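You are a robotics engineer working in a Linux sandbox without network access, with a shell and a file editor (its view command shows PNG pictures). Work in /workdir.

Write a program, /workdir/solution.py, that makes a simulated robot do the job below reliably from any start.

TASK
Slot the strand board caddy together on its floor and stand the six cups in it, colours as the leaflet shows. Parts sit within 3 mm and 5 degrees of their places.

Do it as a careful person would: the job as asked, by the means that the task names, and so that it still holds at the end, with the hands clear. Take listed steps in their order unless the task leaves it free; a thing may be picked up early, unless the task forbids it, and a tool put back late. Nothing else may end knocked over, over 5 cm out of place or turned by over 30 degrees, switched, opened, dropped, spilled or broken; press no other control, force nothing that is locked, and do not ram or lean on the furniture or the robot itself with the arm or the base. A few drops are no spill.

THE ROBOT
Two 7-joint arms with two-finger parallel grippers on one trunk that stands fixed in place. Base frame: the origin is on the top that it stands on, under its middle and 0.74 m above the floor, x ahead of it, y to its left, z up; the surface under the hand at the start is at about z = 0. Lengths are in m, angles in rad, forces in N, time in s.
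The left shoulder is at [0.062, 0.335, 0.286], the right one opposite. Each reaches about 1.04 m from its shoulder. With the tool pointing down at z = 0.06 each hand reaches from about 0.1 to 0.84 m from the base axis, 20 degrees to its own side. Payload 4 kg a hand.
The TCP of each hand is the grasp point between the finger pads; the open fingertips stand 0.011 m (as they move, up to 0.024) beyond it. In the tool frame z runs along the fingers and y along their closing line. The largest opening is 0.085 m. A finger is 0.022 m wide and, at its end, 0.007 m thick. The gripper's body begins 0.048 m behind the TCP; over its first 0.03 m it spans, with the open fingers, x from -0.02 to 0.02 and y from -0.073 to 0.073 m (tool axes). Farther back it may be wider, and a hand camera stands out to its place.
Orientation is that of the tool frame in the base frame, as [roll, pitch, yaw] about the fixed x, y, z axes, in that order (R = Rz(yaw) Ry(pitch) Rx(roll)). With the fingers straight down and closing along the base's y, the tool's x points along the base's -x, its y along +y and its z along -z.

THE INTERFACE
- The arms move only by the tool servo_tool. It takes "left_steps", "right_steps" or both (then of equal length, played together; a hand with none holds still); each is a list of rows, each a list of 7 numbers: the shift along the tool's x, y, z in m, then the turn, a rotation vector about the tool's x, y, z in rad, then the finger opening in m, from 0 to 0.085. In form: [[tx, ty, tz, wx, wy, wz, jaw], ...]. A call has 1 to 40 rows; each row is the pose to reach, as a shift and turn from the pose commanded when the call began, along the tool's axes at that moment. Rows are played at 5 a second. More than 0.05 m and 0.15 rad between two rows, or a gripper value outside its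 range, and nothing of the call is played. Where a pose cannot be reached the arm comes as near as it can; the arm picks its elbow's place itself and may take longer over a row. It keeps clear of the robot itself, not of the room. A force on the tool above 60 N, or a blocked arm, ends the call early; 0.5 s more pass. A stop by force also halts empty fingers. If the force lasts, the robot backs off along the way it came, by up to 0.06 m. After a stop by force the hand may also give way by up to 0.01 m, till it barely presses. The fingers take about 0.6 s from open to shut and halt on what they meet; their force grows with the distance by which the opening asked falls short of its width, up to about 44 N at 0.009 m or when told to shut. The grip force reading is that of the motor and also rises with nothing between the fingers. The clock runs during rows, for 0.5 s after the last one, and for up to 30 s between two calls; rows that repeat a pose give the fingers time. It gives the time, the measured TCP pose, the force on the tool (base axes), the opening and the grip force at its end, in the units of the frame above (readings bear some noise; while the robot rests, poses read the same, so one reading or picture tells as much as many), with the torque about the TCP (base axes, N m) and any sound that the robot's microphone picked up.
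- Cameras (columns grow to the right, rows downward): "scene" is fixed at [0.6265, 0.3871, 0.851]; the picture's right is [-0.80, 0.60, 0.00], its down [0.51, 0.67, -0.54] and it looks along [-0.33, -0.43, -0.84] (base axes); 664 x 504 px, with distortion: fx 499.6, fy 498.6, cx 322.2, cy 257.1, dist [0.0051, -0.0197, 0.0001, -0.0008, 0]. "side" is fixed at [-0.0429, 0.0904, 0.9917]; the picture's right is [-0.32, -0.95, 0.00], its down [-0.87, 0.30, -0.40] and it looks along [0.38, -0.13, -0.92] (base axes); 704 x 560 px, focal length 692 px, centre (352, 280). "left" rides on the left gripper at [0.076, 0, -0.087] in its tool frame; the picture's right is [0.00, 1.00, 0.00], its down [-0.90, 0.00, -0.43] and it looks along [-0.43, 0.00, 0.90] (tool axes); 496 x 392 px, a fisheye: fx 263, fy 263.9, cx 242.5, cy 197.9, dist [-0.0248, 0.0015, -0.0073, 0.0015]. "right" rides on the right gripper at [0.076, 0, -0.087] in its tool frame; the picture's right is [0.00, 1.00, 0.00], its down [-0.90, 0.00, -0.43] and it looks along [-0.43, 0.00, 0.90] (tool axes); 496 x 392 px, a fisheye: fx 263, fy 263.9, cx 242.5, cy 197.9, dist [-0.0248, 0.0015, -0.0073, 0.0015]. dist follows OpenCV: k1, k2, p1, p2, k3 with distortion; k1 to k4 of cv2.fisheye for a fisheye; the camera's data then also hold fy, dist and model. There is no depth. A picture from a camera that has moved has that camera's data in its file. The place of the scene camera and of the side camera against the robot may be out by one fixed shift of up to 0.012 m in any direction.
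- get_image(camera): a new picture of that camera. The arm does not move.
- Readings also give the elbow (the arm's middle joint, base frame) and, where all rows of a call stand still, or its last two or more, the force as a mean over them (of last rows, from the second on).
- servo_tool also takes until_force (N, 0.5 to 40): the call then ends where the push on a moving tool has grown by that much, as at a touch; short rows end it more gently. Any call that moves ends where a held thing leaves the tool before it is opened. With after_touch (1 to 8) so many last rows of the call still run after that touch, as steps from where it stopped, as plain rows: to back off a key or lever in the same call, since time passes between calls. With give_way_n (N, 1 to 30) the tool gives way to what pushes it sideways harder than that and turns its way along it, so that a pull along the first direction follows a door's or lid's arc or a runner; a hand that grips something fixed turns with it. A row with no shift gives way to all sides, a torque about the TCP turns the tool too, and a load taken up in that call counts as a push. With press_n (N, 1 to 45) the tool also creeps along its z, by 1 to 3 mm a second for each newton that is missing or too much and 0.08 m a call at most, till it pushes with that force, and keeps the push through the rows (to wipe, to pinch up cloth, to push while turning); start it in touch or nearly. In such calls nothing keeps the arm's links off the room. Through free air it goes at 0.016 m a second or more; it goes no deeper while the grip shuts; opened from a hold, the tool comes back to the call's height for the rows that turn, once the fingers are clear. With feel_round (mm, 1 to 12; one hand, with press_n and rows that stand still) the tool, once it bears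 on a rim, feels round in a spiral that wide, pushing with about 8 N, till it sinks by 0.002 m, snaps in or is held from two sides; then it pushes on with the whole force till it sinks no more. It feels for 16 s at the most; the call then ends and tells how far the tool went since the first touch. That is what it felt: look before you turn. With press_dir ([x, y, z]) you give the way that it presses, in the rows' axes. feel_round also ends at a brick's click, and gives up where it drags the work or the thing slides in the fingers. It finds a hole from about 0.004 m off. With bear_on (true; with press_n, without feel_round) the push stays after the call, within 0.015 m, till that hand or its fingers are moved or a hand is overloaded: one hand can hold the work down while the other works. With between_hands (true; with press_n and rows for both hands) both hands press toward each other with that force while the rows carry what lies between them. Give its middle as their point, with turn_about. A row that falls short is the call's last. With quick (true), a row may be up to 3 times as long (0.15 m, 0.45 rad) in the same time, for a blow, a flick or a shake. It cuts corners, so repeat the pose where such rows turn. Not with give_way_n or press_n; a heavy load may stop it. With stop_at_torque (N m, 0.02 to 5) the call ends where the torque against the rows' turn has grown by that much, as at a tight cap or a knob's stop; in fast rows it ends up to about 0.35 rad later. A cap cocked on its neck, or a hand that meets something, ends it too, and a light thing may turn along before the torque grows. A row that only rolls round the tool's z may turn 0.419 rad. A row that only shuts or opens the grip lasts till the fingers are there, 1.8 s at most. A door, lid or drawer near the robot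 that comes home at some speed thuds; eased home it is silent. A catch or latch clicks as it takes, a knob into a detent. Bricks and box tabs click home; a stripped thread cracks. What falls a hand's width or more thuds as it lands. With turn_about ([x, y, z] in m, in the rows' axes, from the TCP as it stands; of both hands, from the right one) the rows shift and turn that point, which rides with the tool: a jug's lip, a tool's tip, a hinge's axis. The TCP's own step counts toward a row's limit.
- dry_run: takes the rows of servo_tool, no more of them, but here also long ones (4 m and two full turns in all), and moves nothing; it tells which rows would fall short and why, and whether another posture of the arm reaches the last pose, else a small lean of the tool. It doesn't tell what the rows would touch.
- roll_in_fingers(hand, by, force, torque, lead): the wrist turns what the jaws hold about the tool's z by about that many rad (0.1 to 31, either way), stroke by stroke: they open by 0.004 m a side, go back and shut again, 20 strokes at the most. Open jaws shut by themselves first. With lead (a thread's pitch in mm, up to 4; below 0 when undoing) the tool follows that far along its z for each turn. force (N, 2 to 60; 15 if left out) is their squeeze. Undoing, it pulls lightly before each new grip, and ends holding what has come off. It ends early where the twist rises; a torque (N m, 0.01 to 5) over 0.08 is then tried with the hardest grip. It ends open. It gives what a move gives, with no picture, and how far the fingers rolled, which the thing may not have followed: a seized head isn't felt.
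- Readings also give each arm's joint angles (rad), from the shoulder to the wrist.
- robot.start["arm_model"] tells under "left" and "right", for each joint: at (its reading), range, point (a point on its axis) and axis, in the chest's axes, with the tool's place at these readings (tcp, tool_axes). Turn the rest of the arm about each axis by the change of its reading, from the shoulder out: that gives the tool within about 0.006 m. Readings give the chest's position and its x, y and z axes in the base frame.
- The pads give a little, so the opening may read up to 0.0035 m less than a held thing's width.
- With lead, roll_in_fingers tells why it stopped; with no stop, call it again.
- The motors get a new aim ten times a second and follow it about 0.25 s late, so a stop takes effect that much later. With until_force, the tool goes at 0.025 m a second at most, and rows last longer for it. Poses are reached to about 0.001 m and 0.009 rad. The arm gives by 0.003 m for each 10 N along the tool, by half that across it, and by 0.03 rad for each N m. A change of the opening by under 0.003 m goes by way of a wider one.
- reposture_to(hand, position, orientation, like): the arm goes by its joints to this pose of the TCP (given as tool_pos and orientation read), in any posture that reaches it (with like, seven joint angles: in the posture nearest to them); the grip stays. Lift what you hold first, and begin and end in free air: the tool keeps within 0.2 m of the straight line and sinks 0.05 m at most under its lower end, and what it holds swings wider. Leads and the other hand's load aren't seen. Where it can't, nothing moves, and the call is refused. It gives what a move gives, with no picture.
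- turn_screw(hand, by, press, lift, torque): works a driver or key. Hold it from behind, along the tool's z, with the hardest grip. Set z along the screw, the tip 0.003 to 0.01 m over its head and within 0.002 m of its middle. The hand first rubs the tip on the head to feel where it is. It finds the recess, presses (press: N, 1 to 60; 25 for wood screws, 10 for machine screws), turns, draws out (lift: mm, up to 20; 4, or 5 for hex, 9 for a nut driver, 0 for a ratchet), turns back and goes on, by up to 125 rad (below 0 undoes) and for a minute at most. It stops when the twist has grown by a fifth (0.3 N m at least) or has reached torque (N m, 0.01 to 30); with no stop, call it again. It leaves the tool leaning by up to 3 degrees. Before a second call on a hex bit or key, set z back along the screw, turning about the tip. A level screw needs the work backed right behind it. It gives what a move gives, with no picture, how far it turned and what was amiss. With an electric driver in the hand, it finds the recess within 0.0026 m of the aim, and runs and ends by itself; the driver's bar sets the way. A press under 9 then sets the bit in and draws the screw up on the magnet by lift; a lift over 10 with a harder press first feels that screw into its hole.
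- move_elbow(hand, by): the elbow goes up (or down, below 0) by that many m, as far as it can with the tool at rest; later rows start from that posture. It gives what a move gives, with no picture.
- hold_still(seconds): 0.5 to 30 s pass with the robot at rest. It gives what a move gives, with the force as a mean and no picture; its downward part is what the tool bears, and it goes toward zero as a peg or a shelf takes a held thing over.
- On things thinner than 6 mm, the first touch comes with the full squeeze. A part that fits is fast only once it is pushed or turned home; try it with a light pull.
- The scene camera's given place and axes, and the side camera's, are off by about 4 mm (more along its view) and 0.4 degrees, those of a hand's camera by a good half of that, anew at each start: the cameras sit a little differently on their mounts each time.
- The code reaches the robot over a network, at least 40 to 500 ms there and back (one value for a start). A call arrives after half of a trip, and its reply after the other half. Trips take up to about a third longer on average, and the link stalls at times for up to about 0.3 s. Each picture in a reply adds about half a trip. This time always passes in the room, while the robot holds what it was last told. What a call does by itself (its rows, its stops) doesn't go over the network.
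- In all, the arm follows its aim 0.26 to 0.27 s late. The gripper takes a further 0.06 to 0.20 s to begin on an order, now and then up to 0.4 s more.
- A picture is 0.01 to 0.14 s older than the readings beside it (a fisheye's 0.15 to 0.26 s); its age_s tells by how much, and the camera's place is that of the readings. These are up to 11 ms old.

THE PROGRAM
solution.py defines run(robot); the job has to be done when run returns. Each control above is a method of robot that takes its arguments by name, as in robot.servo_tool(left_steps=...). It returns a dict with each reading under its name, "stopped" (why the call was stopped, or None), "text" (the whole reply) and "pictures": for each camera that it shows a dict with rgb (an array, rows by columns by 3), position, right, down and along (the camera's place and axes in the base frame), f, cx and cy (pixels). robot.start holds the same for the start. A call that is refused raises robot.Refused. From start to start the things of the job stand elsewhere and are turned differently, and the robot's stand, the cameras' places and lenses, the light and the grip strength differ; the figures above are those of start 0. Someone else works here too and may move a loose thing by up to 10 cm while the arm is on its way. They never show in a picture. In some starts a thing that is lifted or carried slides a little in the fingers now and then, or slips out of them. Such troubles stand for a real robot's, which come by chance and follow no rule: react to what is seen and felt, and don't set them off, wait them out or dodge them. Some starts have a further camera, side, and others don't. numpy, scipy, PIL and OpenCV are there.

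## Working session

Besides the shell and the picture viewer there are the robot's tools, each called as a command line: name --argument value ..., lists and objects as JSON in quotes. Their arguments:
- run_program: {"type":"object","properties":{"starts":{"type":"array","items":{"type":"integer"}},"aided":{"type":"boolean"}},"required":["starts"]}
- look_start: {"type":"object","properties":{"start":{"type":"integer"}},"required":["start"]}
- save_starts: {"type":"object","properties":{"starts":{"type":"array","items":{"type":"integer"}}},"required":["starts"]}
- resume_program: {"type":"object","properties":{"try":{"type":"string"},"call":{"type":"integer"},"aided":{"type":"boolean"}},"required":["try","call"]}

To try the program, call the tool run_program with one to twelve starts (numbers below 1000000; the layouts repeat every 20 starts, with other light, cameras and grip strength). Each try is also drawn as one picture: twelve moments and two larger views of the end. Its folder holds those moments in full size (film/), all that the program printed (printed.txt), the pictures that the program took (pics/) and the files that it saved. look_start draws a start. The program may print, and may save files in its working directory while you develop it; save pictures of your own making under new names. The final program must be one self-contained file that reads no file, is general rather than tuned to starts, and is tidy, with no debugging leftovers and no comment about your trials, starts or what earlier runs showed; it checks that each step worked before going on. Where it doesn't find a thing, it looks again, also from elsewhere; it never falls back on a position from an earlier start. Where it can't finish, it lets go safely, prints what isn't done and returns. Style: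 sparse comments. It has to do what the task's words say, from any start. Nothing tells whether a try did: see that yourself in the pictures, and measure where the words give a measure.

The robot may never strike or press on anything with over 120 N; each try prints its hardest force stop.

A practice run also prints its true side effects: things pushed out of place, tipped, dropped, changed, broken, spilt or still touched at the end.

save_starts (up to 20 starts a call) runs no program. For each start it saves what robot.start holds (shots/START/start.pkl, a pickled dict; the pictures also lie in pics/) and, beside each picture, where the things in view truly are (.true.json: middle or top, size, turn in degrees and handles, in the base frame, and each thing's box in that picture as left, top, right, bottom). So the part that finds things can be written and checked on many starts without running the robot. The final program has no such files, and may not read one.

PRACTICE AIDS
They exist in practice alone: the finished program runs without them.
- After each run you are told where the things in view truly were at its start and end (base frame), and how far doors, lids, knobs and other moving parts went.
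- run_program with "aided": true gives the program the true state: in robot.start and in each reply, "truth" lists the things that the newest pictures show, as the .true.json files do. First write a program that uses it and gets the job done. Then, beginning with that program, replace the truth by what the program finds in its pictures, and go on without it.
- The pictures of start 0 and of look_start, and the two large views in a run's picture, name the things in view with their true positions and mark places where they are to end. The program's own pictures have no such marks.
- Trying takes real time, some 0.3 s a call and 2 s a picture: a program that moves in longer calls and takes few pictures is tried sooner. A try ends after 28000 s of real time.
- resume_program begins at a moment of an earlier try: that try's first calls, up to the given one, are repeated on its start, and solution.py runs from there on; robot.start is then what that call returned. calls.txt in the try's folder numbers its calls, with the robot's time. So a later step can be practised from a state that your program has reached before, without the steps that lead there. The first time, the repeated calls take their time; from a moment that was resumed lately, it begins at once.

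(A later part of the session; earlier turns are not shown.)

```bash
cd /workdir; cat src/d_motion.py src/e_driver.py
```

```text
# ---------------------------------------------------------------- arms

HAND_LENGTH = 0.3095
POLE = [((0, 0, 0.1), (-0.14, 0, 0.57), 0.022), ((-0.14, 0, 0.57), (-0.13, 0, 0.8), 0.03),
        ((-0.11, -0.03, 0.84), (-0.11, 0.03, 0.84), 0.07)]


class Arm:
    def __init__(self, name, start):
        model, chest = start['arm_model'][name], np.array(start['chest position'])
        self.name, self.sign = name, np.sign(-model['axis'][6][2] * model['tool_axes'][2][2])
        self.zero, self.limits = np.array(model['at']), np.array(model['range'])
        self.points, self.axes = np.array(model['point']) + chest, unit(np.array(model['axis']))
        self.home = frame(model['tcp'] + chest, Rotation.from_matrix(np.array(model['tool_axes']).T).as_rotvec())
        self.shoulder = np.r_[self.points[0, :2], self.points[1, 2]]
        self.mount, self.jaw, self.held = Mount(), 0.085, None
        self.update(start)
        self.aim = self.pose
        inward = -0.15 * np.sign(self.shoulder[1])
        self.ready, self.parked = self.from_polar(0.36, inward, 0.42, 0, 0, 0), self.from_polar(0.2, inward, 0.82, 0, 0, 1.25)
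        self.ready_joints = self.elbow_up(self.reach(self.joints, self.sweep(self.joints, self.pose, self.ready)))
        self.park_joints = self.reach(self.ready_joints, self.sweep(self.ready_joints, self.ready, self.parked))

    def update(self, reply):
        def get(key):
            return np.array(reply[f'{self.name}_{key}'], float)
        self.pose = frame(get('tool_pos'), Rotation.from_euler('xyz', get('orientation')).as_rotvec())
        self.joints, self.force, self.moment = get('joint angles'), get('force'), get('moment')
        self.opening = float(get('opening'))

    def forward(self, q):
        turns = Rotation.from_rotvec(self.axes * (q - self.zero)[:, None]).as_matrix()
        T, points, axes = np.eye(4), np.zeros((7, 3)), np.zeros((7, 3))
        for i in range(7):
            points[i], axes[i] = T[:3, :3] @ self.points[i] + T[:3, 3], T[:3, :3] @ self.axes[i]
            T[:3, :3] = T[:3, :3] @ turns[i]
            T[:3, 3] = points[i] - T[:3, :3] @ self.points[i]
        return T @ self.home, points, axes

    @staticmethod
    def jacobian(T, points, axes):
        return np.vstack([np.cross(axes, T[:3, 3] - points).T, axes.T])

    def in_range(self, q, spare=0.0):
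        room = np.minimum(q - self.limits[:, 0], self.limits[:, 1] - q) - spare
        return np.all(room > (0.15, 0.1, 0.15, 0.02, 0.15, 0.05, 0.15)) and q[3] > 0.3 + 3 * spare

    def follow(self, q, goal):
        """The joints after a short move by least joint motion, as the arm makes it; None if out of range."""
        for _ in range(8):
            T, points, axes = self.forward(q)
            error = np.r_[goal[:3, 3] - T[:3, 3], Rotation.from_matrix(goal[:3, :3] @ T[:3, :3].T).as_rotvec()]
            if np.abs(error).max() < 5e-4:
                return q if self.in_range(q) else None
            J = self.jacobian(T, points, axes)
            q = q + J.T @ np.linalg.solve(J @ J.T + 1e-4 * np.eye(6), error)
        return None

    def elbow(self, q):
        return self.forward(q)[1][3]

    def elbow_up(self, q):
        """The posture for the same tool pose with the elbow at its highest."""
        goal = self.forward(q)[0]
        for _ in range(40):
            way = 0.12 * np.linalg.svd(self.jacobian(*self.forward(q)))[2][-1]
            near = [p for p in (self.follow(q + way, goal), self.follow(q - way, goal)) if p is not None]
            best = max([q] + near, key=lambda p: self.elbow(p)[2])
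            if best is q:
                break
            q = best
        return q

    def capsules(self, q):
        """Column, upper arm, forearm, wrist and hand."""
        T, p, _ = self.forward(q)
        return [(self.shoulder * (1, 1, 0), self.shoulder, 0.048), (p[1], p[3], 0.055), (p[3], p[5], 0.05),
                (p[5], apply(T, (0, 0, -0.15)), 0.048), (apply(T, (0.015, 0, -0.15)), apply(T, (0.015, 0, -0.05)), 0.085)]

    def polar(self, T):
        """Wrist radius and bearing from the shoulder, tool height, tool yaw against the bearing, and tool lean."""
        wrist = apply(T, (0, 0, -HAND_LENGTH)) - self.shoulder
        bearing = np.arctan2(wrist[1], wrist[0])
        axis = np.cross((0, 0, -1), T[:3, 2])
        lean = unit(axis) * np.arctan2(np.linalg.norm(axis), -T[2, 2])
        upright = frame(turn=-lean) @ T
        return np.r_[np.hypot(*wrist[:2]), bearing, T[2, 3], wrap(heading(upright) - bearing), (lean @ upright[:3, :3])[:2]]

    def from_polar(self, radius, bearing, z, yaw, *lean):
        T = flat(0, 0, bearing + yaw) @ DOWN @ frame(turn=(*lean, 0))
        T[:3, 3] = self.shoulder + radius * np.array([np.cos(bearing), np.sin(bearing), 0]) + HAND_LENGTH * T[:3, 2]
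        T[2, 3] = z
        return T

    def sweep(self, q, start, goal, bulge=0.0, step=0.04, turn=0.13):
        """Poses round the shoulder, with the tool turning the way that the wrist allows."""
        a, b = self.polar(start), self.polar(goal)
        a[3] = self.sign * q[6] + wrap(a[3] - self.sign * q[6])
        out = np.array([4 * bulge, 0, 0, 0, 0, 0])
        return paced(lambda f: self.from_polar(*(a + f * (b - a) + f * (1 - f) * out)), step, turn)

    def reach(self, q, poses):
        for T in poses:
            q = None if q is None else self.follow(q, T)
        return q

    def strain(self, T):
        """A rough cost of a tool pose; infinite where it is out of reach."""
        radius, bearing, _, yaw, *lean = self.polar(T)
        span = np.linalg.norm(apply(T, (0, 0, -HAND_LENGTH)) - self.shoulder)
        if not 0.256 < span < 0.715 or radius < 0.12 or abs(yaw) > 2.85 or abs(bearing) > 2.2:
            return np.inf
        return (max(0, 0.31 - span) / 0.05) ** 2 + (max(0, span - 0.64) / 0.07) ** 2 + (max(0, abs(yaw) - 2.0) / 0.7) ** 2



def raised(T, dz):
    return shift(z=dz) @ T


def blend(A, B):
    turn = twist(inv(A) @ B)
    return lambda f: A @ frame(f * turn[:3], f * turn[3:])


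def paced(way, step, turn):
    """Poses along way(0..1), at most step and turn apart, eased in and out."""
    marks = np.linspace(0, 1, 13)
    poses = [way(f) for f in marks]
    gaps = np.array([apart(a, b) for a, b in zip(poses, poses[1:])])
    effort = np.r_[0, np.cumsum(np.maximum(gaps[:, 0] / step, gaps[:, 1] / turn))]
    if effort[-1] < 1e-3:
        return []
    for n in itertools.count(1):
        pace = np.minimum(1, np.minimum(np.arange(1, n + 1), np.arange(n, 0, -1)) / 2.5)
        if pace.sum() >= effort[-1]:
            return [way(f) for f in np.interp(np.cumsum(pace) / pace.sum(), effort / effort[-1], marks)]


def straight(A, B, step=0.03, turn=0.1):
    return paced(blend(A, B), step, turn)


def segment_gap(points, a, b):
    a, along = np.asarray(a, float), np.subtract(b, a)
    t = np.clip((points - a) @ along / (along @ along), 0, 1)
    return np.linalg.norm(points - a - t[:, None] * along, axis=1)


class Room:
    """What one arm must keep clear of. Plans are made with room to spare."""

    def __init__(self, bodies, capsules, left_wall, front_wall, spare=False):
        self.spare = spare
        self.bodies = [(placed_planes(b.shape.planes, b.pose), apply(b.pose, b.shape.corners)) for b in bodies]
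        self.bodies = [(planes, c.min(axis=0), c.max(axis=0)) for planes, c in self.bodies]
        self.capsules, self.walls = POLE + capsules, np.array([front_wall, left_wall])

    def gap(self, points, within):
        best = min(points[:, 2].min() + 0.002, (self.walls - points[:, :2]).min())
        for planes, low, high in self.bodies:
            near = points[np.all((points > low - within) & (points < high + within), axis=1)]
            if len(near):
                best = min(best, (np.einsum('skc,nc->nsk', planes[..., :3], near) + planes[..., 3]).max(axis=2).min())
        return best

    def robot_gap(self, points, own):
        return min(segment_gap(points, a, b).min() - r for a, b, r in self.capsules + own)

    def hand_gap(self, arm, T, jaw, own=()):
        points = apply(T, gripper(jaw)[1])
        column = (arm.shoulder * (1, 1, 0), arm.shoulder, 0.052)
        return min(self.gap(points, 0.02), self.robot_gap(points[::3], [column, *own]) - 0.006)

    def clear(self, arm, q, T, jaw, margin, load=None):
        if not arm.in_range(q, 0.06 * self.spare):
            return False
        links, extra = arm.capsules(q), 0.006 * self.spare
        for i, (a, b, radius) in enumerate(links[1:4]):
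            points = np.linspace(a, b, 12)
            if min(self.gap(points, 0.08), self.robot_gap(points, links[:1] if i == 2 else []) - 0.01) < radius + 0.008 + extra:
                return False
        if self.hand_gap(arm, T, jaw, links[1:2]) < margin:
            return False
        if load is not None:
            points = apply(T, load)
            return self.gap(points, 0.02) > margin and self.robot_gap(points, links[:2]) > 0.015
        return True

    def trace(self, arm, q, poses, jaw, margin, load=None):
        """The joints at the end of these poses, or None if one is out of reach or not clear."""
        for T in poses:
            q = arm.follow(q, T)
            if q is None or not self.clear(arm, q, T, jaw, margin, load):
                return None
        return q

    def route(self, arm, q, start, goal, jaw, load=None):
        """The lowest clear way up, across and down: its poses and the joints at its end, or None."""
        step, turn = (0.04, 0.13) if load is None else (0.03, 0.11)
        lowest = max(start[2, 3], goal[2, 3]) if max(start[2, 3], goal[2, 3]) < 0.25 else min(start[2, 3], goal[2, 3])
        for bulge, rise in itertools.product((0, 0.1, -0.1), (0, 0.03, 0.06, 0.1, 0.15, 0.22)):
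            over = [raised(T, max(0, lowest + rise - T[2, 3])) for T in (start, goal)]
            legs = [(straight(start, over[0], step), -0.002),
                    (arm.sweep(q, *over, bulge, step, turn), 0.013 + 0.002 * self.spare),
                    (straight(over[1], goal, step), 0.001 + 0.002 * self.spare)]
            end = q
            for poses, margin in legs:
                end = None if end is None else self.trace(arm, end, poses, jaw, margin, load)
            if end is not None:
                return [T for poses, _ in legs for T in poses], end
        return None


class Driver:
    """Moves the arms and takes pictures."""

    def __init__(self, robot):
        self.robot = robot
        self.arms = [Arm(name, robot.start) for name in ('left', 'right')]
        self.fixed = {name: Mount() for name in robot.start['pictures'] if name not in ('left', 'right')}
        self.things = [Body('foot', np.eye(4), colour='robot')]
        self.table = np.array([0.68, max(0.435, self.arms[0].pose[1, 3] + 0.3)])
        self.reply = robot.start

    def other(self, arm):
        return self.arms[1 - self.arms.index(arm)]

    def note(self, reply):
        self.reply = reply
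        for arm in self.arms:
            arm.update(reply)
        return reply['stopped']

    def walls(self):
        """The walls stand no nearer than the arms' feet, the rack and the leaflet allow."""
        corners = np.vstack([apply(b.pose, b.shape.corners) for b in self.things] + [(0, 0, 0)])
        return max(self.table[1], corners[:, 1].max() + 0.03), max(self.table[0], corners[:, 0].max() + 0.02)

    def room(self, arm, without=(), planning=False):
        other = self.other(arm)
        bodies = [b for b in self.things if b not in without and b is not arm.held]
        capsules = other.capsules(other.park_joints if planning else other.joints)
        return Room(bodies, capsules, *self.walls(), spare=planning)

    @staticmethod
    def rows(arm, poses):
        back = inv(arm.aim)
        return [[*map(float, twist(back @ T)), float(arm.jaw)] for T in poses]

    def play(self, arm, poses, rest=0, **options):
        """Follow the poses; gives the reason if the arm was stopped."""
        poses = list(poses) or [arm.aim]
        poses += poses[-1:] * rest
        while poses:
            n = next((i for i, T in enumerate(poses[:40]) if apart(arm.aim, T)[1] > 2.9), 40)
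            part, poses = poses[:n], poses[n:]
            stopped = self.note(self.robot.servo_tool(**{arm.name + '_steps': self.rows(arm, part)}, **options))
            if stopped and 'lies on the row' in stopped:
                way = [arm.aim] + part
                marks = [blend(a, b)(f) for a, b in zip(way, way[1:]) for f in np.linspace(0, 1, 21)]
                arm.aim = min(marks, key=lambda T: np.dot(apart(T, arm.pose), (1, 0.02)))
            else:
                arm.aim = arm.pose if stopped else part[-1]
            if stopped:
                return stopped
        return None

    def settle(self, arm, goal, slack=0.004):
        """Wait for the arm, and put right what it is off by in free air."""
        for _ in range(4):
            if np.all(np.less(apart(arm.pose, goal), (slack, 6 * slack))):
                return True
            before = arm.pose
            if self.play(arm, [arm.aim], rest=3):
                return False
            if np.all(np.less(apart(arm.pose, before), (0.0004, 0.002))):
                if apart(arm.pose, goal)[0] > 0.03:
                    break
                arm.aim = arm.pose
                if self.play(arm, straight(arm.aim, goal), rest=2):
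                    return False
        arm.aim = arm.pose
        return np.all(np.less(apart(arm.pose, goal), (2 * slack, 12 * slack)))

    def load(self, arm):
        return None if arm.held is None else apply(arm.held.local, arm.held.shape.skin)

    def glide(self, arm, poses):
        stopped = self.play(arm, poses, rest=3)
        if stopped:
            raise Trouble(f'the {arm.name} arm was stopped on its way: {stopped}')

    def lift_elbow(self, arm, slack):
        way = arm.elbow(arm.elbow_up(arm.joints)) - arm.elbow(arm.joints)
        if np.linalg.norm(way) > slack:
            LOG('say', 'elbow', np.round(way, 3), np.round(arm.joints, 2), 'expect', np.round(arm.elbow_up(arm.joints), 2))
            self.note(self.robot.move_elbow(hand=arm.name, by=float(way[2] + 0.02)))
            LOG('say', '   got', np.round(arm.joints, 2), mm(inv(arm.aim) @ arm.pose), self.reply['text'][:200])

    def travel(self, arm, goal, jaw=None):
        """Go to a pose through free air; False if there is no clear way."""
        width = arm.opening if arm.held else jaw or arm.jaw
        for slack in (0.08, 0.015):
            self.lift_elbow(arm, slack)
            found = self.room(arm).route(arm, arm.joints, arm.aim, goal, width, self.load(arm))
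            if found is not None:
                arm.jaw = jaw or arm.jaw
                self.glide(arm, found[0])
                LOG('joints', arm, found[1])
                return self.settle(arm, goal)
        return False

    def set_jaw(self, arm, jaw):
        arm.jaw = jaw
        self.play(arm, [arm.aim], rest=3)

    def view(self, arm):
        picture = self.robot.get_image(camera=arm.name)['pictures'][arm.name]
        return View(picture, arm.mount, arm.pose, arm.opening)

    def fixed_views(self):
        return [View(self.robot.get_image(camera=name)['pictures'][name], mount) for name, mount in self.fixed.items()]

    def unpark(self, arm):
        if apart(arm.aim, arm.parked)[0] < 0.03:
            self.glide(arm, arm.sweep(arm.joints, arm.aim, arm.ready))

    def park(self, arm):
        if apart(arm.aim, arm.parked)[0] > 0.03:
            if not self.travel(arm, arm.ready):
                raise Trouble(f'the {arm.name} arm cannot get out of the way')
            self.lift_elbow(arm, 0.015)
            self.glide(arm, arm.sweep(arm.joints, arm.aim, arm.parked))
```

```bash
cd /workdir; cat src/f_job.py dev_tail.py x3.py dv.py
```

```text
# ---------------------------------------------------------------- grips and places

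class Grip:
    """A tool pose in a thing's frame, with the opening to come with and the width between the pads."""

    def __init__(self, pad, inset, jaw, width, cost):
        self.pose = pad @ shift(z=inset - tip_reach(width))
        self.jaw, self.width, self.cost = jaw, width, cost


def board_grips(kind):
    tips = {'side': WALL - 0.03, 'cross': WALL - 0.024, 'handle': 0.098}[kind]
    for flip, lean in itertools.product((0, np.pi), (0, 0.17, -0.17, 0.35, -0.35, 0.52, -0.52)):
        height = tips + 0.012 * np.cos(lean) + 0.011 * abs(np.sin(lean))
        yield Grip(pointing_down((0, 0, height), flip, lean), 0.012, 0.022, THICK, 6 * lean ** 2)


def cup_grips():
    slope = CUP_HALF * (1 - CUP_TAPER) / CUP_TOP
    for quarter, lean in itertools.product(range(4), (0, 0.2, -0.2, 0.45, -0.45, 0.7, -0.7)):
        turn = flat(0, 0, quarter * np.pi / 2)
        height = CUP_TOP - 0.0142 + 0.007 * np.cos(lean) + 0.011 * abs(np.sin(lean))
        yield Grip(turn @ pointing_down((0, 0, height), 0, lean), 0.007, 0.066, 2 * CUP_HALF, 10 * lean ** 2)
        wall = turn @ frame((0, CUP_HALF - 0.001, height), (-slope, 0, 0))
        for flip in (0, np.pi):
            yield Grip(wall @ pointing_down((0, 0, 0), flip, lean), 0.007, 0.014, 0.0015, 0.7 + 10 * lean ** 2)


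GRIPS = {kind: list(cup_grips() if kind == 'cup' else board_grips(kind)) for kind in ('side', 'cross', 'handle', 'cup')}
LIFT = 0.075


class Place:
    """Where a thing is to go, in its parent's frame; entry is how far above that it may first touch."""

    def __init__(self, parent, local, entry, aside=(0, 0)):
        self.parent, self.local, self.entry, self.aside = parent, local, entry, aside

    def pose(self, turn):
        return (np.eye(4) if self.parent is None else self.parent.pose) @ self.local @ flat(0, 0, turn)

    def hover(self, turn):
        return self.pose(0) @ shift(*self.aside, self.entry + 0.02) @ flat(0, 0, turn)


class Move:
    def __init__(self, arm, body, grip, place, turn):
        self.arm, self.body, self.grip, self.place, self.turn = arm, body, grip, place, turn

    def poses(self):
        """Above the thing, on it, above its place and in its place."""
        pick, grip = self.body.pose @ self.grip.pose, self.grip.pose
        return raised(pick, LIFT), pick, self.place.hover(self.turn) @ grip, self.place.pose(self.turn) @ grip


# ---------------------------------------------------------------- the job

IN_FINGERS = np.array([0.003, 0.0005, 0.003, 0.005, 0.04, 0.005])
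PECKS = [(0, 0, 0), (0, 0, 0), (0, 1.3, 0), (0, -1.3, 0), (1.5, 0, 12), (-1.5, 0, -12), (2, 2.5, 0), (-2, -2.5, 0)]


class Job(Driver):
    def family(self, root):
        return [b for b in self.things if root in lineage(b)]

    def look(self, arm, root, reaches=(0.005, 0.0025, 0.0012, 0.0008)):
        view = self.view(arm)
        fit = Fit([view], self.family(root), self.things, {root: PLANAR}, reaches)
        LOG('look', arm, view, fit)
        return fit

    def over(self, arm, point, z, yaw):
        way = point[:2] - arm.shoulder[:2]
        return arm.from_polar(np.clip(np.linalg.norm(way), 0.24, 0.64), np.arctan2(way[1], way[0]), z, yaw, 0, 0)

    def survey(self):
        views = [View(self.robot.start['pictures'][arm.name], arm.mount, arm.pose) for arm in self.arms]
        for arm in self.arms:
            self.glide(arm, straight(arm.aim, raised(arm.aim, max(0.0, 0.38 - arm.aim[2, 3]))))
        for arm in sorted(self.arms, key=lambda a: -abs(a.pose[1, 3])):
            side = np.sign(arm.shoulder[1])
            for goal in (arm.from_polar(0.27, -0.35 * side, 0.42, 1.9 * side, 0, 0), arm.ready):
                if self.travel(arm, goal):
                    views.append(self.view(arm))
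            self.active = arm
        return views

    def calibrate(self, arm):
        views = []
        for yaw, z, back in ((1.9, 0.13, 0.0), (0.6, 0.2, 0.09), (-0.6, 0.13, 0.0), (-1.9, 0.2, 0.09)):
            goal = self.over(arm, self.floor.pose[:3, 3], z, yaw)
            if any(self.travel(arm, goal @ shift(x), 0.085) for x in (back, 0)):
                views.append(self.view(arm))
        fit = Fit(views, [self.floor], self.things, {self.floor: PLANAR, arm.mount: MOUNT_PLAY},
                  (0.012, 0.006, 0.003, 0.0012, 0.0008))
        LOG('calibrate', arm, views, fit)
        arm.mount.fitted = True

    def take_arm(self, arm):
        self.park(self.other(arm))
        self.unpark(arm)
        self.active = arm
        if not arm.mount.fitted:
            self.calibrate(arm)

    def lift_off(self, move, room):
        """The way up with the thing in hand; a loose one may be drawn away from what overhangs it."""
        pick = move.poses()[1]
        load = apply(move.body.pose, move.body.shape.skin[::2]) + (0, 0, 0.01)
        slants = [(0, 0)] + [(0.012, 0), (-0.012, 0), (0, 0.012), (0, -0.012)] * (move.body.parent is None)

        def gap(slant):
            return min(0.005, *(room.gap(load + (*slant, z), 0.01) for z in (0.003, 0.03, 0.06)))
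        bend = shift(*max(slants, key=gap), 0.015) @ pick
        return straight(pick, bend, 0.006) + straight(bend, raised(bend, 0.015), 0.01) + straight(raised(bend, 0.015), raised(bend, LIFT - 0.015))

    def feasible(self, move, rooms):
        arm, jaw = move.arm, move.grip.jaw
        room, free = rooms
        above, pick, hover, put = move.poses()
        if min(free.hand_gap(arm, T, jaw) for T in (pick, put)) < 0.003:
            return False
        start = (arm.elbow_up(arm.joints), arm.aim) if arm is self.active else (arm.ready_joints, arm.ready)
        way = room.route(arm, *start, above, jaw)
        if way is None or free.trace(arm, way[1], straight(above, pick), jaw, 0.002) is None:
            return False
        lifted = self.lift_off(move, free)[-1]
        if free.trace(arm, way[1], [lifted], jaw, 0.002) is None:
            return False
        way = free.route(arm, arm.elbow_up(arm.follow(way[1], lifted)), lifted, hover, jaw, apply(inv(move.grip.pose), move.body.shape.skin))
        return way is not None and free.trace(arm, way[1], straight(hover, put), jaw, 0.002) is not None

    def plan(self, bodies, places, arms):
        """The easiest move of one of these things to one of these places, or None."""
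        options, rooms = [], {}
        for arm, body in itertools.product(arms, bodies):
            rooms[arm, body] = self.room(arm, [], True), self.room(arm, [body], True)
            turns = np.arange(0, 6, np.pi / 2 if body.kind == 'cup' else np.pi)
            for grip, place, turn in itertools.product(GRIPS[body.kind], places, turns):
                move = Move(arm, body, grip, place, turn)
                poses = move.poses()
                cost = grip.cost + 0.5 * (arm is not self.active)
                for T in poses:
                    cost += arm.strain(T) / 2 if np.isfinite(cost) else 0
                if np.isfinite(cost):
                    options.append((cost + 0.05 * abs(arm.polar(poses[1])[3] - arm.polar(poses[3])[3]), move))
        options.sort(key=lambda option: option[0])
        return next((m for _, m in options if self.feasible(m, rooms[m.arm, m.body])), None)

    def pick(self, move):
        arm, body, grip = move.arm, move.body, move.grip
        root = body.parent or body
        if not self.travel(arm, move.poses()[0], grip.jaw):
            raise Trouble(f'no way to the {body}')
        self.look(arm, root, (0.01, 0.005, 0.0025, 0.0012, 0.0008))
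        near = raised(move.poses()[1], 0.04 if body.kind != 'cup' else 0.025)
        self.play(arm, straight(arm.aim, near, 0.015), rest=3)
        self.look(arm, root)
        pick = move.poses()[1]
        stopped = self.play(arm, straight(arm.aim, raised(pick, 0.02), 0.006) + straight(raised(pick, 0.02), pick, 0.005), rest=1, until_force=8)
        LOG('down', arm, pick, stopped)
        self.set_jaw(arm, 0.0)
        LOG('shut', arm, pick, None)
        way = self.lift_off(move, self.room(arm, [body]))
        body.parent, body.local, arm.held = arm, inv(grip.pose), body
        LOG('snap', arm, 'shut')
        self.play(arm, way, rest=2)
        LOG('lifted', arm, raised(pick, LIFT), None)
        LOG('snap', arm, 'lifted')

    def put(self, move):
        arm, body, place = move.arm, move.body, move.place
        if not self.travel(arm, place.hover(move.turn) @ inv(body.local)):
            raise Trouble(f'no way to the place of the {body}')
        self.look(arm, place.parent)
        height = place.entry + 0.004
        for dx, dy, yaw in PECKS:
            seat = place.pose(move.turn) @ inv(body.local)
            goal = place.pose(move.turn) @ flat(dx / 1000, dy / 1000, yaw / 1000) @ inv(body.local)
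            self.play(arm, straight(arm.aim, raised(goal, height), 0.006), rest=2)
            LOG('  above', arm, seat, None)
            stopped = self.play(arm, straight(arm.aim, raised(goal, -0.005), 0.0025), rest=1, until_force=7)
            LOG('  in', arm, seat, stopped)
            short = arm.pose[2, 3] - seat[2, 3]
            if short < 0.0025:
                break
            height = short + 0.003
            self.play(arm, straight(arm.aim, raised(arm.aim, 0.004), 0.004), rest=2)
            self.look(arm, place.parent)
        else:
            raise Trouble(f'the {body} does not go in')
        LOG('snap', arm, 'seated')
        body.parent, body.local, arm.held = place.parent, place.local @ flat(0, 0, move.turn), None
        self.set_jaw(arm, move.grip.jaw)
        start = arm.aim
        self.play(arm, straight(start, raised(start, 0.03), 0.01) + straight(raised(start, 0.03), raised(start, 0.06)), rest=2)
        self.look(arm, place.parent)

    def transfer(self, bodies, places):
        move = self.plan(bodies, places, self.arms)
        if move is not None and (move.arm is not self.active or not move.arm.mount.fitted):
            self.take_arm(move.arm)
            move = self.plan(bodies, places, [move.arm])
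        if move is not None:
            LOG('say', '==', move.arm.name, str(move.body), mm(move.grip.pose), 'to', mm(move.place.local)[:2], round(move.turn, 1))
            self.pick(move)
            self.put(move)
        return move

    def fill(self, kind, places, colour=None):
        places = list(places)
        while places:
            bodies = [b for b in self.things if b.kind == kind and b.parent is not self.floor and colour in (None, b.colour)]
            move = self.transfer(bodies, places)
            if move is not None:
                places.remove(move.place)
            elif not (self.relay(bodies, places) if kind == 'cup' else kind == 'cross' and self.shift_handle()):
                raise Trouble(f'no arm can bring the {bodies[0]} to its place')

    def shift_handle(self):
        handle = self.boards[-1]
        return handle.local[1, 3] > 0.1 and any(self.transfer([handle], [Place(self.rack, rack_slot(i, 'handle'), RACK_TOP - RACK_FOOT)]) for i in (0, 3))

    def free_spots(self, body, size):
        """Bare places on the table, those first that both arms reach best."""
        room = Room([b for b in self.things if b is not body], [], *self.walls())
        spots = []
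        for x, y in itertools.product(np.arange(0.12, 0.6, 0.03), np.arange(-0.45, 0.45, 0.03)):
            ring = apply(shift(x, y, 0.012), [(r * np.cos(a), r * np.sin(a), 0) for r in (0.02, size) for a in np.arange(0, 6.2, 0.4)])
            if room.gap(ring, 0.02) > 0.008 and room.robot_gap(ring, []) > 0.03:
                spots.append((max(abs(np.hypot(*(arm.shoulder[:2] - (x, y))) - 0.42) for arm in self.arms), x, y))
        return [spot[1:] for spot in sorted(spots)]

    def relay(self, cups, places):
        """Stand a cup where it can be taken on from."""
        for (x, y), cup in itertools.product(self.free_spots(None, 0.065)[:18:3], cups):
            was, cup.local = cup.local, flat(x, y, heading(self.floor.pose))
            spot, onward = Place(None, cup.local, 0.0), self.plan([cup], places, self.arms)
            cup.local = was
            if onward and self.transfer([cup], [spot]):
                return True
        return False

    def assemble(self):
        floor = self.floor
        self.fill('side', [Place(floor, shift(0, y, 0), TAB) for y in (-PITCH, PITCH)])
        self.fill('cross', [Place(floor, flat(x * PITCH, 0, np.pi / 2), WALL) for x in (-1.5, -0.5, 0.5, 1.5)])
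        self.fill('handle', [Place(floor, np.eye(4), WALL)])
        for column, row in itertools.product((1, 0, 2), (0, 1)):
            side = 1 - 2 * row
            place = Place(floor, shift((column - 1) * PITCH, side * PITCH / 2, 0), WALL, (0, side * 0.008))
            self.fill('cup', [place], self.pattern[row][column])


# ---- dev only
import pickle as _pk, time as _time
np.set_printoptions(suppress=True, linewidth=200)
def mm(T): t=twist(T); return np.round(np.r_[t[:3]*1000,t[3:]*1000],1)
_n=[0]
def dump(name,obj): _pk.dump(obj,open(name+'.pkl','wb'))
def pack(v): return dict(pic=v.data,hand=v.hand,jaw=v.jaw,mount=v.mount.local)
def _draw(view,fit,scale=2):
    im=cv2.resize(view.rgb,None,fx=scale,fy=scale,interpolation=cv2.INTER_CUBIC).clip(0,255).astype(np.uint8)
    for v,b,e in (fit.found if fit else []):
        if v is not view: continue
        p,r=fit.residual(v,b,e)
        for q,rr,w in zip(v.lens(p),r,e[3]): cv2.circle(im,tuple(np.int32(((q+0.5)*scale-0.5)*16).tolist()),14,(0,255,0) if abs(rr)<1 and w>0.15 else (255,0,255),-1,cv2.LINE_AA,4)
    return im[...,::-1]
JOB=[None]
def _state():
    j=JOB[0]
    return [(b.kind,b.colour,b.pose) for b in j.things]
def LOG(what,*a):
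    j=JOB[0]; t=j.reply['t']
    if what in('look','calibrate'):
        arm,views,fit=a; views=views if isinstance(views,list) else [views]
        for v in views:
            _n[0]+=1
            cv2.imwrite('fit%03d.jpg'%_n[0],_draw(v,fit),[1,88])
            d=pack(v); d['things']=_state(); dump('view%03d'%_n[0],d)
        print('%.0f %s#%d'%(t,what,_n[0]),arm.name)
        for th in fit.free:
            print('      ',str(th) if isinstance(th,Body) else 'mount',mm(inv(fit.origin[th])@th.local),'sd',np.round(fit.spread[th]*1000,2),'ag %.2f %d'%fit.agreement(th if isinstance(th,Body) else None))
    elif what=='say': print('%.0f'%t,*a)
    else:
        arm,goal,stopped=a
        R=arm.pose[:3,:3]
        print('%.0f %s'%(t,what),'err',mm(inv(goal)@arm.pose),'aim',mm(inv(goal)@arm.aim)[:3],'F',np.round(R.T@arm.force,1),'M',np.round(R.T@arm.moment,2),'op %.1f'%(arm.opening*1000),(stopped or '')[:60])
def from_truth(job,number):
    import json,glob
    seen={}
    for f in glob.glob('/workdir/shots/%d/pics/*.true.json'%(number%20)):
        for t in json.load(open(f))['things']: seen[(t['name'],tuple(t['centre']))]=t
    T=list(seen.values())
    def P(t,z=0): return flat(*t['centre'][:2],np.radians(t['yaw']),z)
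    job.floor=Body('floor',P([t for t in T if t['name']=='caddy floor'][0],FLOOR_TOP))
    h=[t for t in T if t['name']=='handle board'][0]
    job.rack=Body('rack',P(h)@shift(0,-3*RACK_PITCH,0),colour='rack')
    job.boards=[Body(k,rack_slot(i,k),job.rack) for i,k in enumerate(RACK_ORDER)]
    job.cups=[Body('cup',P(t),colour=t['name'].split()[0]) for t in T if t['name'].endswith('parts cup')]
    job.things+=[job.floor,job.rack]+job.boards+job.cups
    for t in T:
        if t['name']=='caddy leaflet': job.things.append(Body('leaflet',P(t)@shift(0,-0.0965,0),colour='paper'))
def which_start(robot):
    import json,glob
    for s in range(20):
        d=_pk.load(open('/workdir/shots/%d/start.pkl'%s,'rb'))
        if np.abs(np.array(d['left_tool_pos'])-robot.start['left_tool_pos']).max()<0.002: return s
def checkpoint(name):
    j=JOB[0]; r=j.robot; j.robot=None; rp=j.reply; j.reply={'t':rp['t']}
    _pk.dump(_freeze(j),open('/workdir/ck/%s.pkl'%name,'wb')); j.robot=r; j.reply=rp
    print('CHECKPOINT',name,'t',rp['t'])
class _Pick(_pk.Pickler):
    def persistent_id(self,o):
        if isinstance(o,Shape): return ('shape',[k for k,v in SHAPES.items() if v is o][0])
        if isinstance(o,type) and o.__name__ in globals() and globals()[o.__name__] is o and o.__module__==Body.__module__: return ('class',o.__name__)
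class _Unpick(_pk.Unpickler):
    def persistent_load(self,p): return SHAPES[p[1]] if p[0]=='shape' else globals()[p[1]]
def _freeze(j):
    import io; f=io.BytesIO(); _Pick(f).dump(j); return f.getvalue()
def restore(name,robot):
    import io; j=_Unpick(io.BytesIO(_pk.load(open('/workdir/ck/%s.pkl'%name,'rb')))).load(); j.robot=robot; JOB[0]=j
    if robot is not None and 'left_tool_pos' in robot.start: j.note(robot.start)
    return j
_LOG0=LOG
def LOG(what,*a):
    if what=='snap':
        arm,label=a; v=JOB[0].view(arm); _n[0]+=1
        d=pack(v); d['things']=_state(); d['label']=label; dump('view%03d'%_n[0],d)
        print('   snap#%d'%_n[0],label)
    else: _LOG0(what,*a)
_LOG1=LOG
def LOG(what,*a):
    if what=='joints':
        arm,q=a
        if np.abs(q-arm.joints).max()>0.1: print('   joints differ',np.round(arm.joints,2),'expected',np.round(q,2))
    else: _LOG1(what,*a)
_LOG2=LOG
def LOG(what,*a):
    import contextlib
    with open('log.txt','a') as f, contextlib.redirect_stdout(f): _LOG2(what,*a)

def run(robot):
    job=Job(robot); JOB[0]=job; job.active=None
    views=job.survey(); dump('survey',[dict(pack(v),name=[a.name for a in job.arms if a.mount is v.mount][0]) for v in views])
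    from_truth(job,which_start(robot)); job.pattern=[['blue','yellow','red'],['red','yellow','blue']]
    try: job.assemble()
    except Trouble as e: print('TROUBLE',e)
# dev helpers: load the sources and draw fits
import glob, pickle, json, time, sys
exec(''.join(open(f).read() for f in sorted(glob.glob('/workdir/src/*.py'))))
np.set_printoptions(suppress=True, linewidth=200)
def save(p,im): cv2.imwrite(p,np.ascontiguousarray(np.clip(im,0,255).astype(np.uint8)[...,::-1]))
def old_view(path,hand,mount):
    r,l=pickle.load(open(path,'rb')); T=frame(l[hand+'_tool_pos'],Rotation.from_euler('xyz',l[hand+'_orientation']).as_rotvec())
    return View(r['pictures'][hand],mount,T,l[hand+'_opening']),l
def draw(view,fit=None,scale=2,bodies=(),crop=None):
    im=cv2.resize(view.rgb,None,fx=scale,fy=scale,interpolation=cv2.INTER_CUBIC).clip(0,255).astype(np.uint8)
    def dot(p,c): cv2.circle(im,tuple(np.int32(((p+0.5)*scale-0.5)*16).tolist()),16,c,-1,cv2.LINE_AA,4)
    for v,b,e in (fit.found if fit else []):
        if v is not view: continue
        p,r=fit.residual(v,b,e)
        for q,rr,w in zip(v.lens(p),r,e[3]): dot(q,(0,255,0) if abs(rr)<1 and w>0.15 else (255,0,255))
    for b in bodies:
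        for q in view.project(apply(b.pose,b.shape.samples[:,0])): dot(np.clip(q,-50,2000),(255,0,0))
    return im if crop is None else im[int(crop[1]*scale):int(crop[3]*scale),int(crop[0]*scale):int(crop[2]*scale)]
def sheet(p,ims,cols=2):
    h=max(i.shape[0] for i in ims); w=max(i.shape[1] for i in ims)
    ims=[np.pad(i,((0,h-i.shape[0]),(0,w-i.shape[1]),(0,0))) for i in ims]
    while len(ims)%cols: ims.append(np.zeros_like(ims[0]))
    save(p,np.vstack([np.hstack(ims[i:i+cols]) for i in range(0,len(ims),cols)]))
def mm(T): t=twist(T); return np.round(np.r_[t[:3]*1000,t[3:]*1000],1)
def loadview(p):
    d=pickle.load(open(p,'rb')); m=Mount(); m.local=d['mount']; v=View(d['pic'],m,d['hand'],d['jaw']); v.things=d.get('things'); return v
def rv(run,i): return loadview(glob.glob('/workdir/runs/%s*/view%03d.pkl'%(run,i))[0])
```

```bash
cd /workdir; ls runs/009_start8 | head -20; ls runs/009_start8/film | head -20; cut -c1-190 runs/009_start8/log.txt | head -150
```

```text
calls.txt
film
film.png
fit001.jpg
fit002.jpg
fit003.jpg
fit004.jpg
fit005.jpg
fit006.jpg
fit009.jpg
fit011.jpg
fit012.jpg
fit013.jpg
fit014.jpg
fit015.jpg
fit016.jpg
fit017.jpg
fit020.jpg
fit021.jpg
fit023.jpg
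00_0s.png
01_27s.png
02_73s.png
03_96s.png
04_126s.png
05_164s.png
06_238s.png
07_300s.png
08_379s.png
09_477s.png
10_659s.png
11_760s.png
20 elbow [-0.047 -0.07   0.011] [-0.08  0.36 -0.82  1.3   0.26  1.59  2.44] expect [ 0.54  0.26  0.11  1.32 -0.03  1.56  2.71]
22    got [ 0.08  0.31 -0.56  1.3   0.16  1.57  2.53] [-0.6  1.7 -0.2 -0.  -0.   2.2] t: 21.8
left_tool_pos: [0.4387, 0.1406, 0.3802]
left_orientation: [3.141, 0.0, 3.14]
left_force: [-0.6, -0.6, 0.4]
left_moment: [0.0, -0.01, 0.01]
left_opening: 0.0852
left_grasp_force: 0.1
left_joint
39 elbow [-0.003  0.015  0.   ] [-0.08  0.13 -0.27  1.37  0.03  1.66 -0.04] expect [ 0.22  0.11  0.09  1.38 -0.01  1.65  0.01]
40    got [-0.08  0.13 -0.27  1.37  0.03  1.66 -0.04] [ 0.5 -0.2  0.1  0.6 -2.   2. ] t: 39.8
left_tool_pos: [0.4163, 0.2772, 0.4202]
left_orientation: [3.14, 0.004, -0.152]
left_force: [0.7, 0.0, -1.0]
left_moment: [-0.02, 0.01, 0.01]
left_opening: 0.0852
left_grasp_force: 0.2
left_jo
57 elbow [-0.079 -0.061  0.021] [ 0.48  0.7  -0.61  1.6   0.46  0.99  0.22] expect [ 0.85  0.61  0.02  1.62 -0.01  0.91  0.61]
60    got [ 0.66  0.63 -0.29  1.61  0.22  0.93  0.42] [-0.   0.1  0.   3.6  0.   0.7] t: 59.5
left_tool_pos: [0.3859, -0.038, 0.13]
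left_orientation: [-3.138, 0.0, -1.447]
left_force: [-0.3, 0.2, 0.4]
left_moment: [0.0, 0.01, 0.02]
left_opening: 0.0852
left_grasp_force: 0.1
left_joint 
64 calibrate#4 left
       floor [ 0.4 -0.2  0.   0.   0.  -3.6] sd [0.04 0.03 0.   0.   0.   1.31] ag 0.96 1522
       mount [ 1.1  1.   1.1 -1.8  7.9 -2.5] sd [0.21 0.18 0.08 0.59 0.71 1.41] ag 0.96 1522
64 == left side board [   0.     0.    38.3 3141.6    0.     0. ] to [  0. -63.] 3.1
64 elbow [-0.084 -0.042  0.016] [ 0.62  0.56 -0.64  1.57  0.36  1.12  1.41] expect [ 1.05  0.48  0.04  1.59 -0.02  1.07  1.74]
67    got [ 0.81  0.5  -0.32  1.58  0.17  1.08  1.57] [-0.3  1.3 -0.2  0.6  0.   0.7] t: 67.0
left_tool_pos: [0.3027, -0.0713, 0.2002]
left_orientation: [-3.141, 0.0, -2.747]
left_force: [0.5, -0.1, 0.4]
left_moment: [0.0, 0.0, 0.01]
left_opening: 0.0852
left_grasp_force: 0.1
left_join
72 look#5 left
       rack [-0.3  0.4  0.   0.   0.  -3.7] sd [0.05 0.03 0.   0.   0.   0.41] ag 0.94 96
75 look#6 left
       rack [ 0.1 -0.1  0.   0.   0.  -0.1] sd [0.05 0.03 0.   0.   0.   0.4 ] ag 0.91 92
79 down err [ 0.6  0.1  0.6 -0.4  5.  -2.1] aim [ 0.  0. -0.] F [ 0.3 -1.   0.1] M [ 0.01 -0.04  0.03] op 21.2 
81 shut err [ 0.7  0.1  0.5  1.6  5.  -2.1] aim [ 0.  0. -0.] F [ 0.7 -0.5 -0.6] M [-0.    0.01 -0.01] op 8.6 
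   snap#7 shut
85 lifted err [-1.2 -1.1 -0.9 -0.4  5.  -2.1] aim [0. 0. 0.] F [-0.5  0.7 -0.3] M [ 0.01 -0.02 -0.01] op 8.6 
   snap#8 lifted
90 look#9 left
       floor [0.4 0.2 0.  0.  0.  0.9] sd [0.08 0.06 0.   0.   0.   0.84] ag 1.00 223
92   above err [ -0.6   0.2 -14.9  -1.6  -0.    0.6] aim [  0.   0. -15.] F [-0.3 -0.6  1.2] M [-0.   -0.01 -0.  ] op 8.6 
95   in err [-0.6 -0.5  0.1 -1.6  2.   0.6] aim [0.  0.  0.1] F [-0.1 -0.2 -0.4] M [ 0.04  0.08 -0.02] op 8.6 stopped in row 10 (left hand): the force on the tool changed
   snap#10 seated
100 look#11 left
       floor [ 0.9 -0.1  0.   0.   0.   3.3] sd [0.08 0.06 0.   0.   0.   0.77] ag 1.00 237
119 elbow [-0.087  0.083  0.025] [ 0.26  0.64 -0.72  1.78  0.51  0.92  1.44] expect [ 0.77  0.52  0.05  1.8  -0.04  0.83  1.94]
122    got [ 0.55  0.54 -0.27  1.79  0.18  0.84  1.73] [ 1.7  1.7  0.6  0.4  3.  -2.4] t: 121.5
left_tool_pos: [0.5481, 0.2574, 0.8189]
left_orientation: [3.128, -1.249, -0.142]
left_force: [-0.9, 0.8, -0.5]
left_moment: [-0.02, 0.0, 0.01]
left_opening: 0.0222
left_grasp_force: 0.0
left
136 calibrate#15 right
       floor [0.2 0.3 0.  0.  0.  2.7] sd [0.04 0.04 0.   0.   0.   1.12] ag 0.97 1235
       mount [ 3.2  1.   0.8 -2.3  0.2 -2.2] sd [0.27 0.16 0.11 0.58 0.87 1.22] ag 0.97 1235
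136 == right side board [  -0.    -0.    38.3    0.  3141.6    0. ] to [ 0. 63.] 3.1
146 look#16 right
       rack [-0.7  0.1  0.   0.   0.   2.2] sd [0.07 0.03 0.   0.   0.   0.48] ag 0.95 172
149 look#17 right
       rack [ 0.3 -0.2  0.   0.   0.   0.5] sd [0.07 0.03 0.   0.   0.   0.49] ag 0.85 115
153 down err [ 0.9 -1.5  2.   3.6  2.   4.1] aim [ 0.  0. -0.] F [-0.6  0.7 -0.3] M [-0.01 -0.01  0.  ] op 21.4 
155 shut err [ 0.7 -1.2  2.2  1.6  2.   4.1] aim [ 0.  0. -0.] F [-0.9  2.4  0.2] M [-0.04  0.03 -0.  ] op 9.0 
   snap#18 shut
159 lifted err [ 0.1 -1.6  1.8  3.6  2.   4.1] aim [0. 0. 0.] F [-0.4  0.1  0.1] M [ 0.01 -0.02 -0.03] op 9.0 
   snap#19 lifted
164 look#20 right
       floor [ 0.1 -0.2  0.   0.   0.   0.3] sd [0.07 0.06 0.   0.   0.   0.81] ag 0.98 125
166   above err [ -0.7  -1.9 -13.3  -1.6  -5.   -1.4] aim [  0.   0. -15.] F [-0.1 -0.3  0.1] M [0.02 0.02 0.04] op 9.0 
168   in err [ 0.5 -1.5 -8.1 -1.6  4.  -5.4] aim [ 0.   0.  -8.1] F [0.1 1.7 0. ] M [ 0.02 -0.05 -0.02] op 9.0 stopped in row 6 (right hand): the force on the tool changed
170 look#21 right
       floor [-0.1 -0.2  0.   0.   0.   0.3] sd [0.08 0.08 0.   0.   0.   0.98] ag 1.00 109
172   above err [ -0.5  -2.1 -12.   -1.6   4.   -3.2] aim [  0.    0.  -11.1] F [-0.3 -0.8  1.6] M [-0.01 -0.03  0.01] op 9.0 
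175   in err [ 0.1 -0.8  2.4 -1.6 -7.  -0.2] aim [0. 0. 5.] F [-0.3 -0.3 -4.7] M [ 0.02 -0.19 -0.04] op 9.0 
   snap#22 seated
181 look#23 right
       floor [-0.2  0.9  0.   0.   0.   1.6] sd [0.07 0.06 0.   0.   0.   0.7 ] ag 0.99 129
181 == right cross board [  -0.    -0.    44.3    0.  3141.6    0. ] to [-94.5   0. ] 0.0
187 look#24 right
       rack [ 0.  -0.9  0.   0.   0.   0.3] sd [0.07 0.04 0.   0.   0.   0.6 ] ag 1.00 156
190 look#25 right
       rack [-0.1  0.2  0.   0.   0.  -0.4] sd [0.07 0.03 0.   0.   0.   0.62] ag 1.00 138
194 down err [ 0.6 -2.6 -0.8  3.6  2.   2. ] aim [ 0.  0. -0.] F [-0.3 -0.4 -0.7] M [-0.01 -0.04  0.  ] op 21.8 
196 shut err [ 0.5 -1.5 -1.1 -0.6  2.   4. ] aim [ 0.  0. -0.] F [-0.6  2.8 -0.4] M [-0.07 -0.01  0.02] op 8.7 
   snap#26 shut
199 lifted err [ 1.7 -1.2  0.5  3.6  2.   2. ] aim [0. 0. 0.] F [ 0.2 -0.6  0.4] M [ 0.   -0.01  0.  ] op 8.7 
   snap#27 lifted
206 look#28 right
       floor [-0.1  0.5  0.   0.   0.   1.4] sd [0.08 0.07 0.   0.   0.   0.77] ag 0.99 164
208   above err [ -0.8   0.1 -48.7  -5.6  -2.   -1.9] aim [  0.   0. -48.] F [-0.3 -0.2  0.4] M [-0.02  0.01 -0.01] op 8.7 
212   in err [ -0.9  -0.5 -21.5  -3.6   0.   -1.9] aim [  0.    0.  -21.5] F [-0.8  0.4 -0.6] M [-0.   -0.03  0.04] op 8.7 stopped in row 15 (right hand): the force on the tool change
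214 look#29 right
       floor [ 0.4  0.3  0.   0.   0.  -0.1] sd [0.08 0.06 0.   0.   0.   0.69] ag 1.00 137
216   above err [ -0.9  -0.  -25.6  -3.6   0.   -2. ] aim [ -0.    0.  -24.5] F [-0.6  0.9 -0.2] M [ 0.03 -0.01 -0.  ] op 8.7 
220   in err [-0.6 -1.  -0.7  0.4 -3.   2. ] aim [ 0.  -0.  -0.7] F [ 2.2  0.6 -1. ] M [ 0.   -0.1   0.03] op 9.2 stopped in row 14 (right hand): the force on the tool change
   snap#30 seated
225 look#31 right
       floor [ 0.8  1.5  0.   0.   0.  -7.5] sd [0.07 0.06 0.   0.   0.   0.65] ag 0.99 170
225 == right cross board [    2.1    -0.     45.8    -0.  -2971.6    -0. ] to [-31.5   0. ] 0.0
231 look#32 right
       rack [ 0.3 -1.4  0.   0.   0.   1.1] sd [0.07 0.04 0.   0.   0.   0.63] ag 0.99 156
234 look#33 right
       rack [-0.   0.2  0.   0.   0.   0.2] sd [0.07 0.04 0.   0.   0.   0.6 ] ag 0.99 134
238 down err [ 1.6 -1.7  0.6 -0.6 -1.   0.3] aim [ 0.  0. -0.] F [0.3 0.2 0.5] M [-0.   -0.    0.02] op 21.8 
240 shut err [ 1.6 -1.5  0.3 -0.8 -1.   1.3] aim [ 0.  0. -0.] F [-0.3 -0.1 -0.7] M [-0.03 -0.01  0.01] op 8.8 
   snap#34 shut
244 lifted err [ 1.2 -2.1  0.4 -0.6 -1.   0.3] aim [-0.  0.  0.] F [-0.3 -0.4  0.3] M [-0.02 -0.01 -0.02] op 8.8 
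   snap#35 lifted
250 look#36 right
       floor [ 0.3 -0.6  0.   0.   0.  -0.3] sd [0.07 0.07 0.   0.   0.   0.64] ag 0.99 152
253   above err [  7.3   0.2 -48.   -0.8  -1.    1.2] aim [  8.1   0.  -47.3] F [-0.1  0.  -0.1] M [-0.   -0.01  0.01] op 8.8 
256   in err [  2.8  -0.3 -21.6  -0.8  -1.    1.2] aim [  3.7   0.  -21.6] F [ 0.2 -0.2 -0.5] M [0.01 0.01 0.01] op 8.8 stopped in row 14 (right hand): the force on the tool change
258 look#37 right
       floor [0.1 0.  0.  0.  0.  2.1] sd [0.07 0.05 0.   0.   0.   0.54] ag 0.98 111
260   above err [  3.2  -0.6 -25.2  -2.2  -1.    3.3] aim [  4.2   0.  -24.5] F [-0.3  2.  -0.8] M [-0.04 -0.01  0.01] op 8.8 
262   in err [  2.9  -1.1 -21.8  -1.2  -1.    3.3] aim [  3.7   0.  -21.7] F [-0.8  0.9 -0.9] M [-0.02  0.02 -0.  ] op 8.8 stopped in row 5 (right hand): the force on the tool changed
264 look#38 right
       floor [ 0.8 -0.1  0.   0.   0.   0.4] sd [0.07 0.05 0.   0.   0.   0.53] ag 1.00 112
266   above err [  3.4   0.8 -26.   -1.2  -1.    3.7] aim [  4.2   1.3 -24.7] F [ 0.1 -0.2 -0.2] M [-0.01  0.02 -0.02] op 8.8 
268   in err [  2.3   1.2 -21.9  -1.2  -1.    3.7] aim [  3.7   1.3 -21.7] F [ 0.   0.9 -0.3] M [-0.02 -0.02 -0.03] op 8.8 stopped in row 5 (right hand): the force on the tool changed
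270 look#39 right
       floor [-0.3  0.   0.   0.   0.   0.1] sd [0.07 0.05 0.   0.   0.   0.55] ag 1.00 112
272   above err [  3.6  -1.  -23.8  -2.2  -1.    3.8] aim [  4.2  -1.3 -24.7] F [-0.3  1.9  0.1] M [-0.08 -0.02 -0.01] op 8.8 
274   in err [  2.6  -1.6 -21.9  -1.2  -1.    3.8] aim [  3.7  -1.3 -21.7] F [-0.1  1.  -0.1] M [-0.05 -0.01  0.04] op 8.8 stopped in row 5 (right hand): the force on the tool changed
276 look#40 right
       floor [0.9 0.3 0.  0.  0.  1.6] sd [0.06 0.05 0.   0.   0.   0.49] ag 0.97 110
278   above err [  1.4  -0.2 -24.6  -1.5  -1.  -12.3] aim [  2.8   0.  -24.9] F [ 0.6  1.5 -0.7] M [-0.09  0.03  0.15] op 9.1 
280   in err [  0.7  -0.4 -22.2   0.7  -1.  -13.3] aim [  2.2   0.  -21.9] F [-0.3  1.6 -0.8] M [-0.04 -0.03  0.13] op 9.1 stopped in row 5 (right hand): the force on the tool changed
282 look#41 right
       floor [ 0.4 -0.3  0.   0.   0.   5. ] sd [0.06 0.04 0.   0.   0.   0.51] ag 0.99 111
284   above err [  4.   -0.2 -24.1  -2.7  -1.   12.4] aim [  5.7  -0.  -24.4] F [-0.1 -0.1  0.8] M [ 0.01 -0.02 -0.01] op 8.8 
286   in err [  4.1  -0.3 -21.4  -2.7  -1.   12.4] aim [  5.2  -0.  -21.3] F [ 0.2  0.2 -0.1] M [ 0.   -0.01  0.04] op 8.8 stopped in row 5 (right hand): the force on the tool changed
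288 look#42 right
       floor [ 0.1 -0.   0.   0.   0.   0.2] sd [0.06 0.05 0.   0.   0.   0.51] ag 0.97 110
290   above err [  1.3   1.4 -25.9   1.3  -1.    1.7] aim [  2.2   2.5 -24.8] F [ 1.  -1.6  0.3] M [ 0.04 -0.03  0.11] op 8.8 
292   in err [  0.9   2.1 -22.2   0.6  -1.   -0.3] aim [  1.8   2.5 -22. ] F [ 0.7 -0.9 -0.7] M [0.03 0.02 0.02] op 8.8 stopped in row 5 (right hand): the force on the tool changed
294 look#43 right
       floor [-2.4  0.3  0.   0.   0.   7.1] sd [0.07 0.04 0.   0.   0.   0.5 ] ag 0.98 110
```

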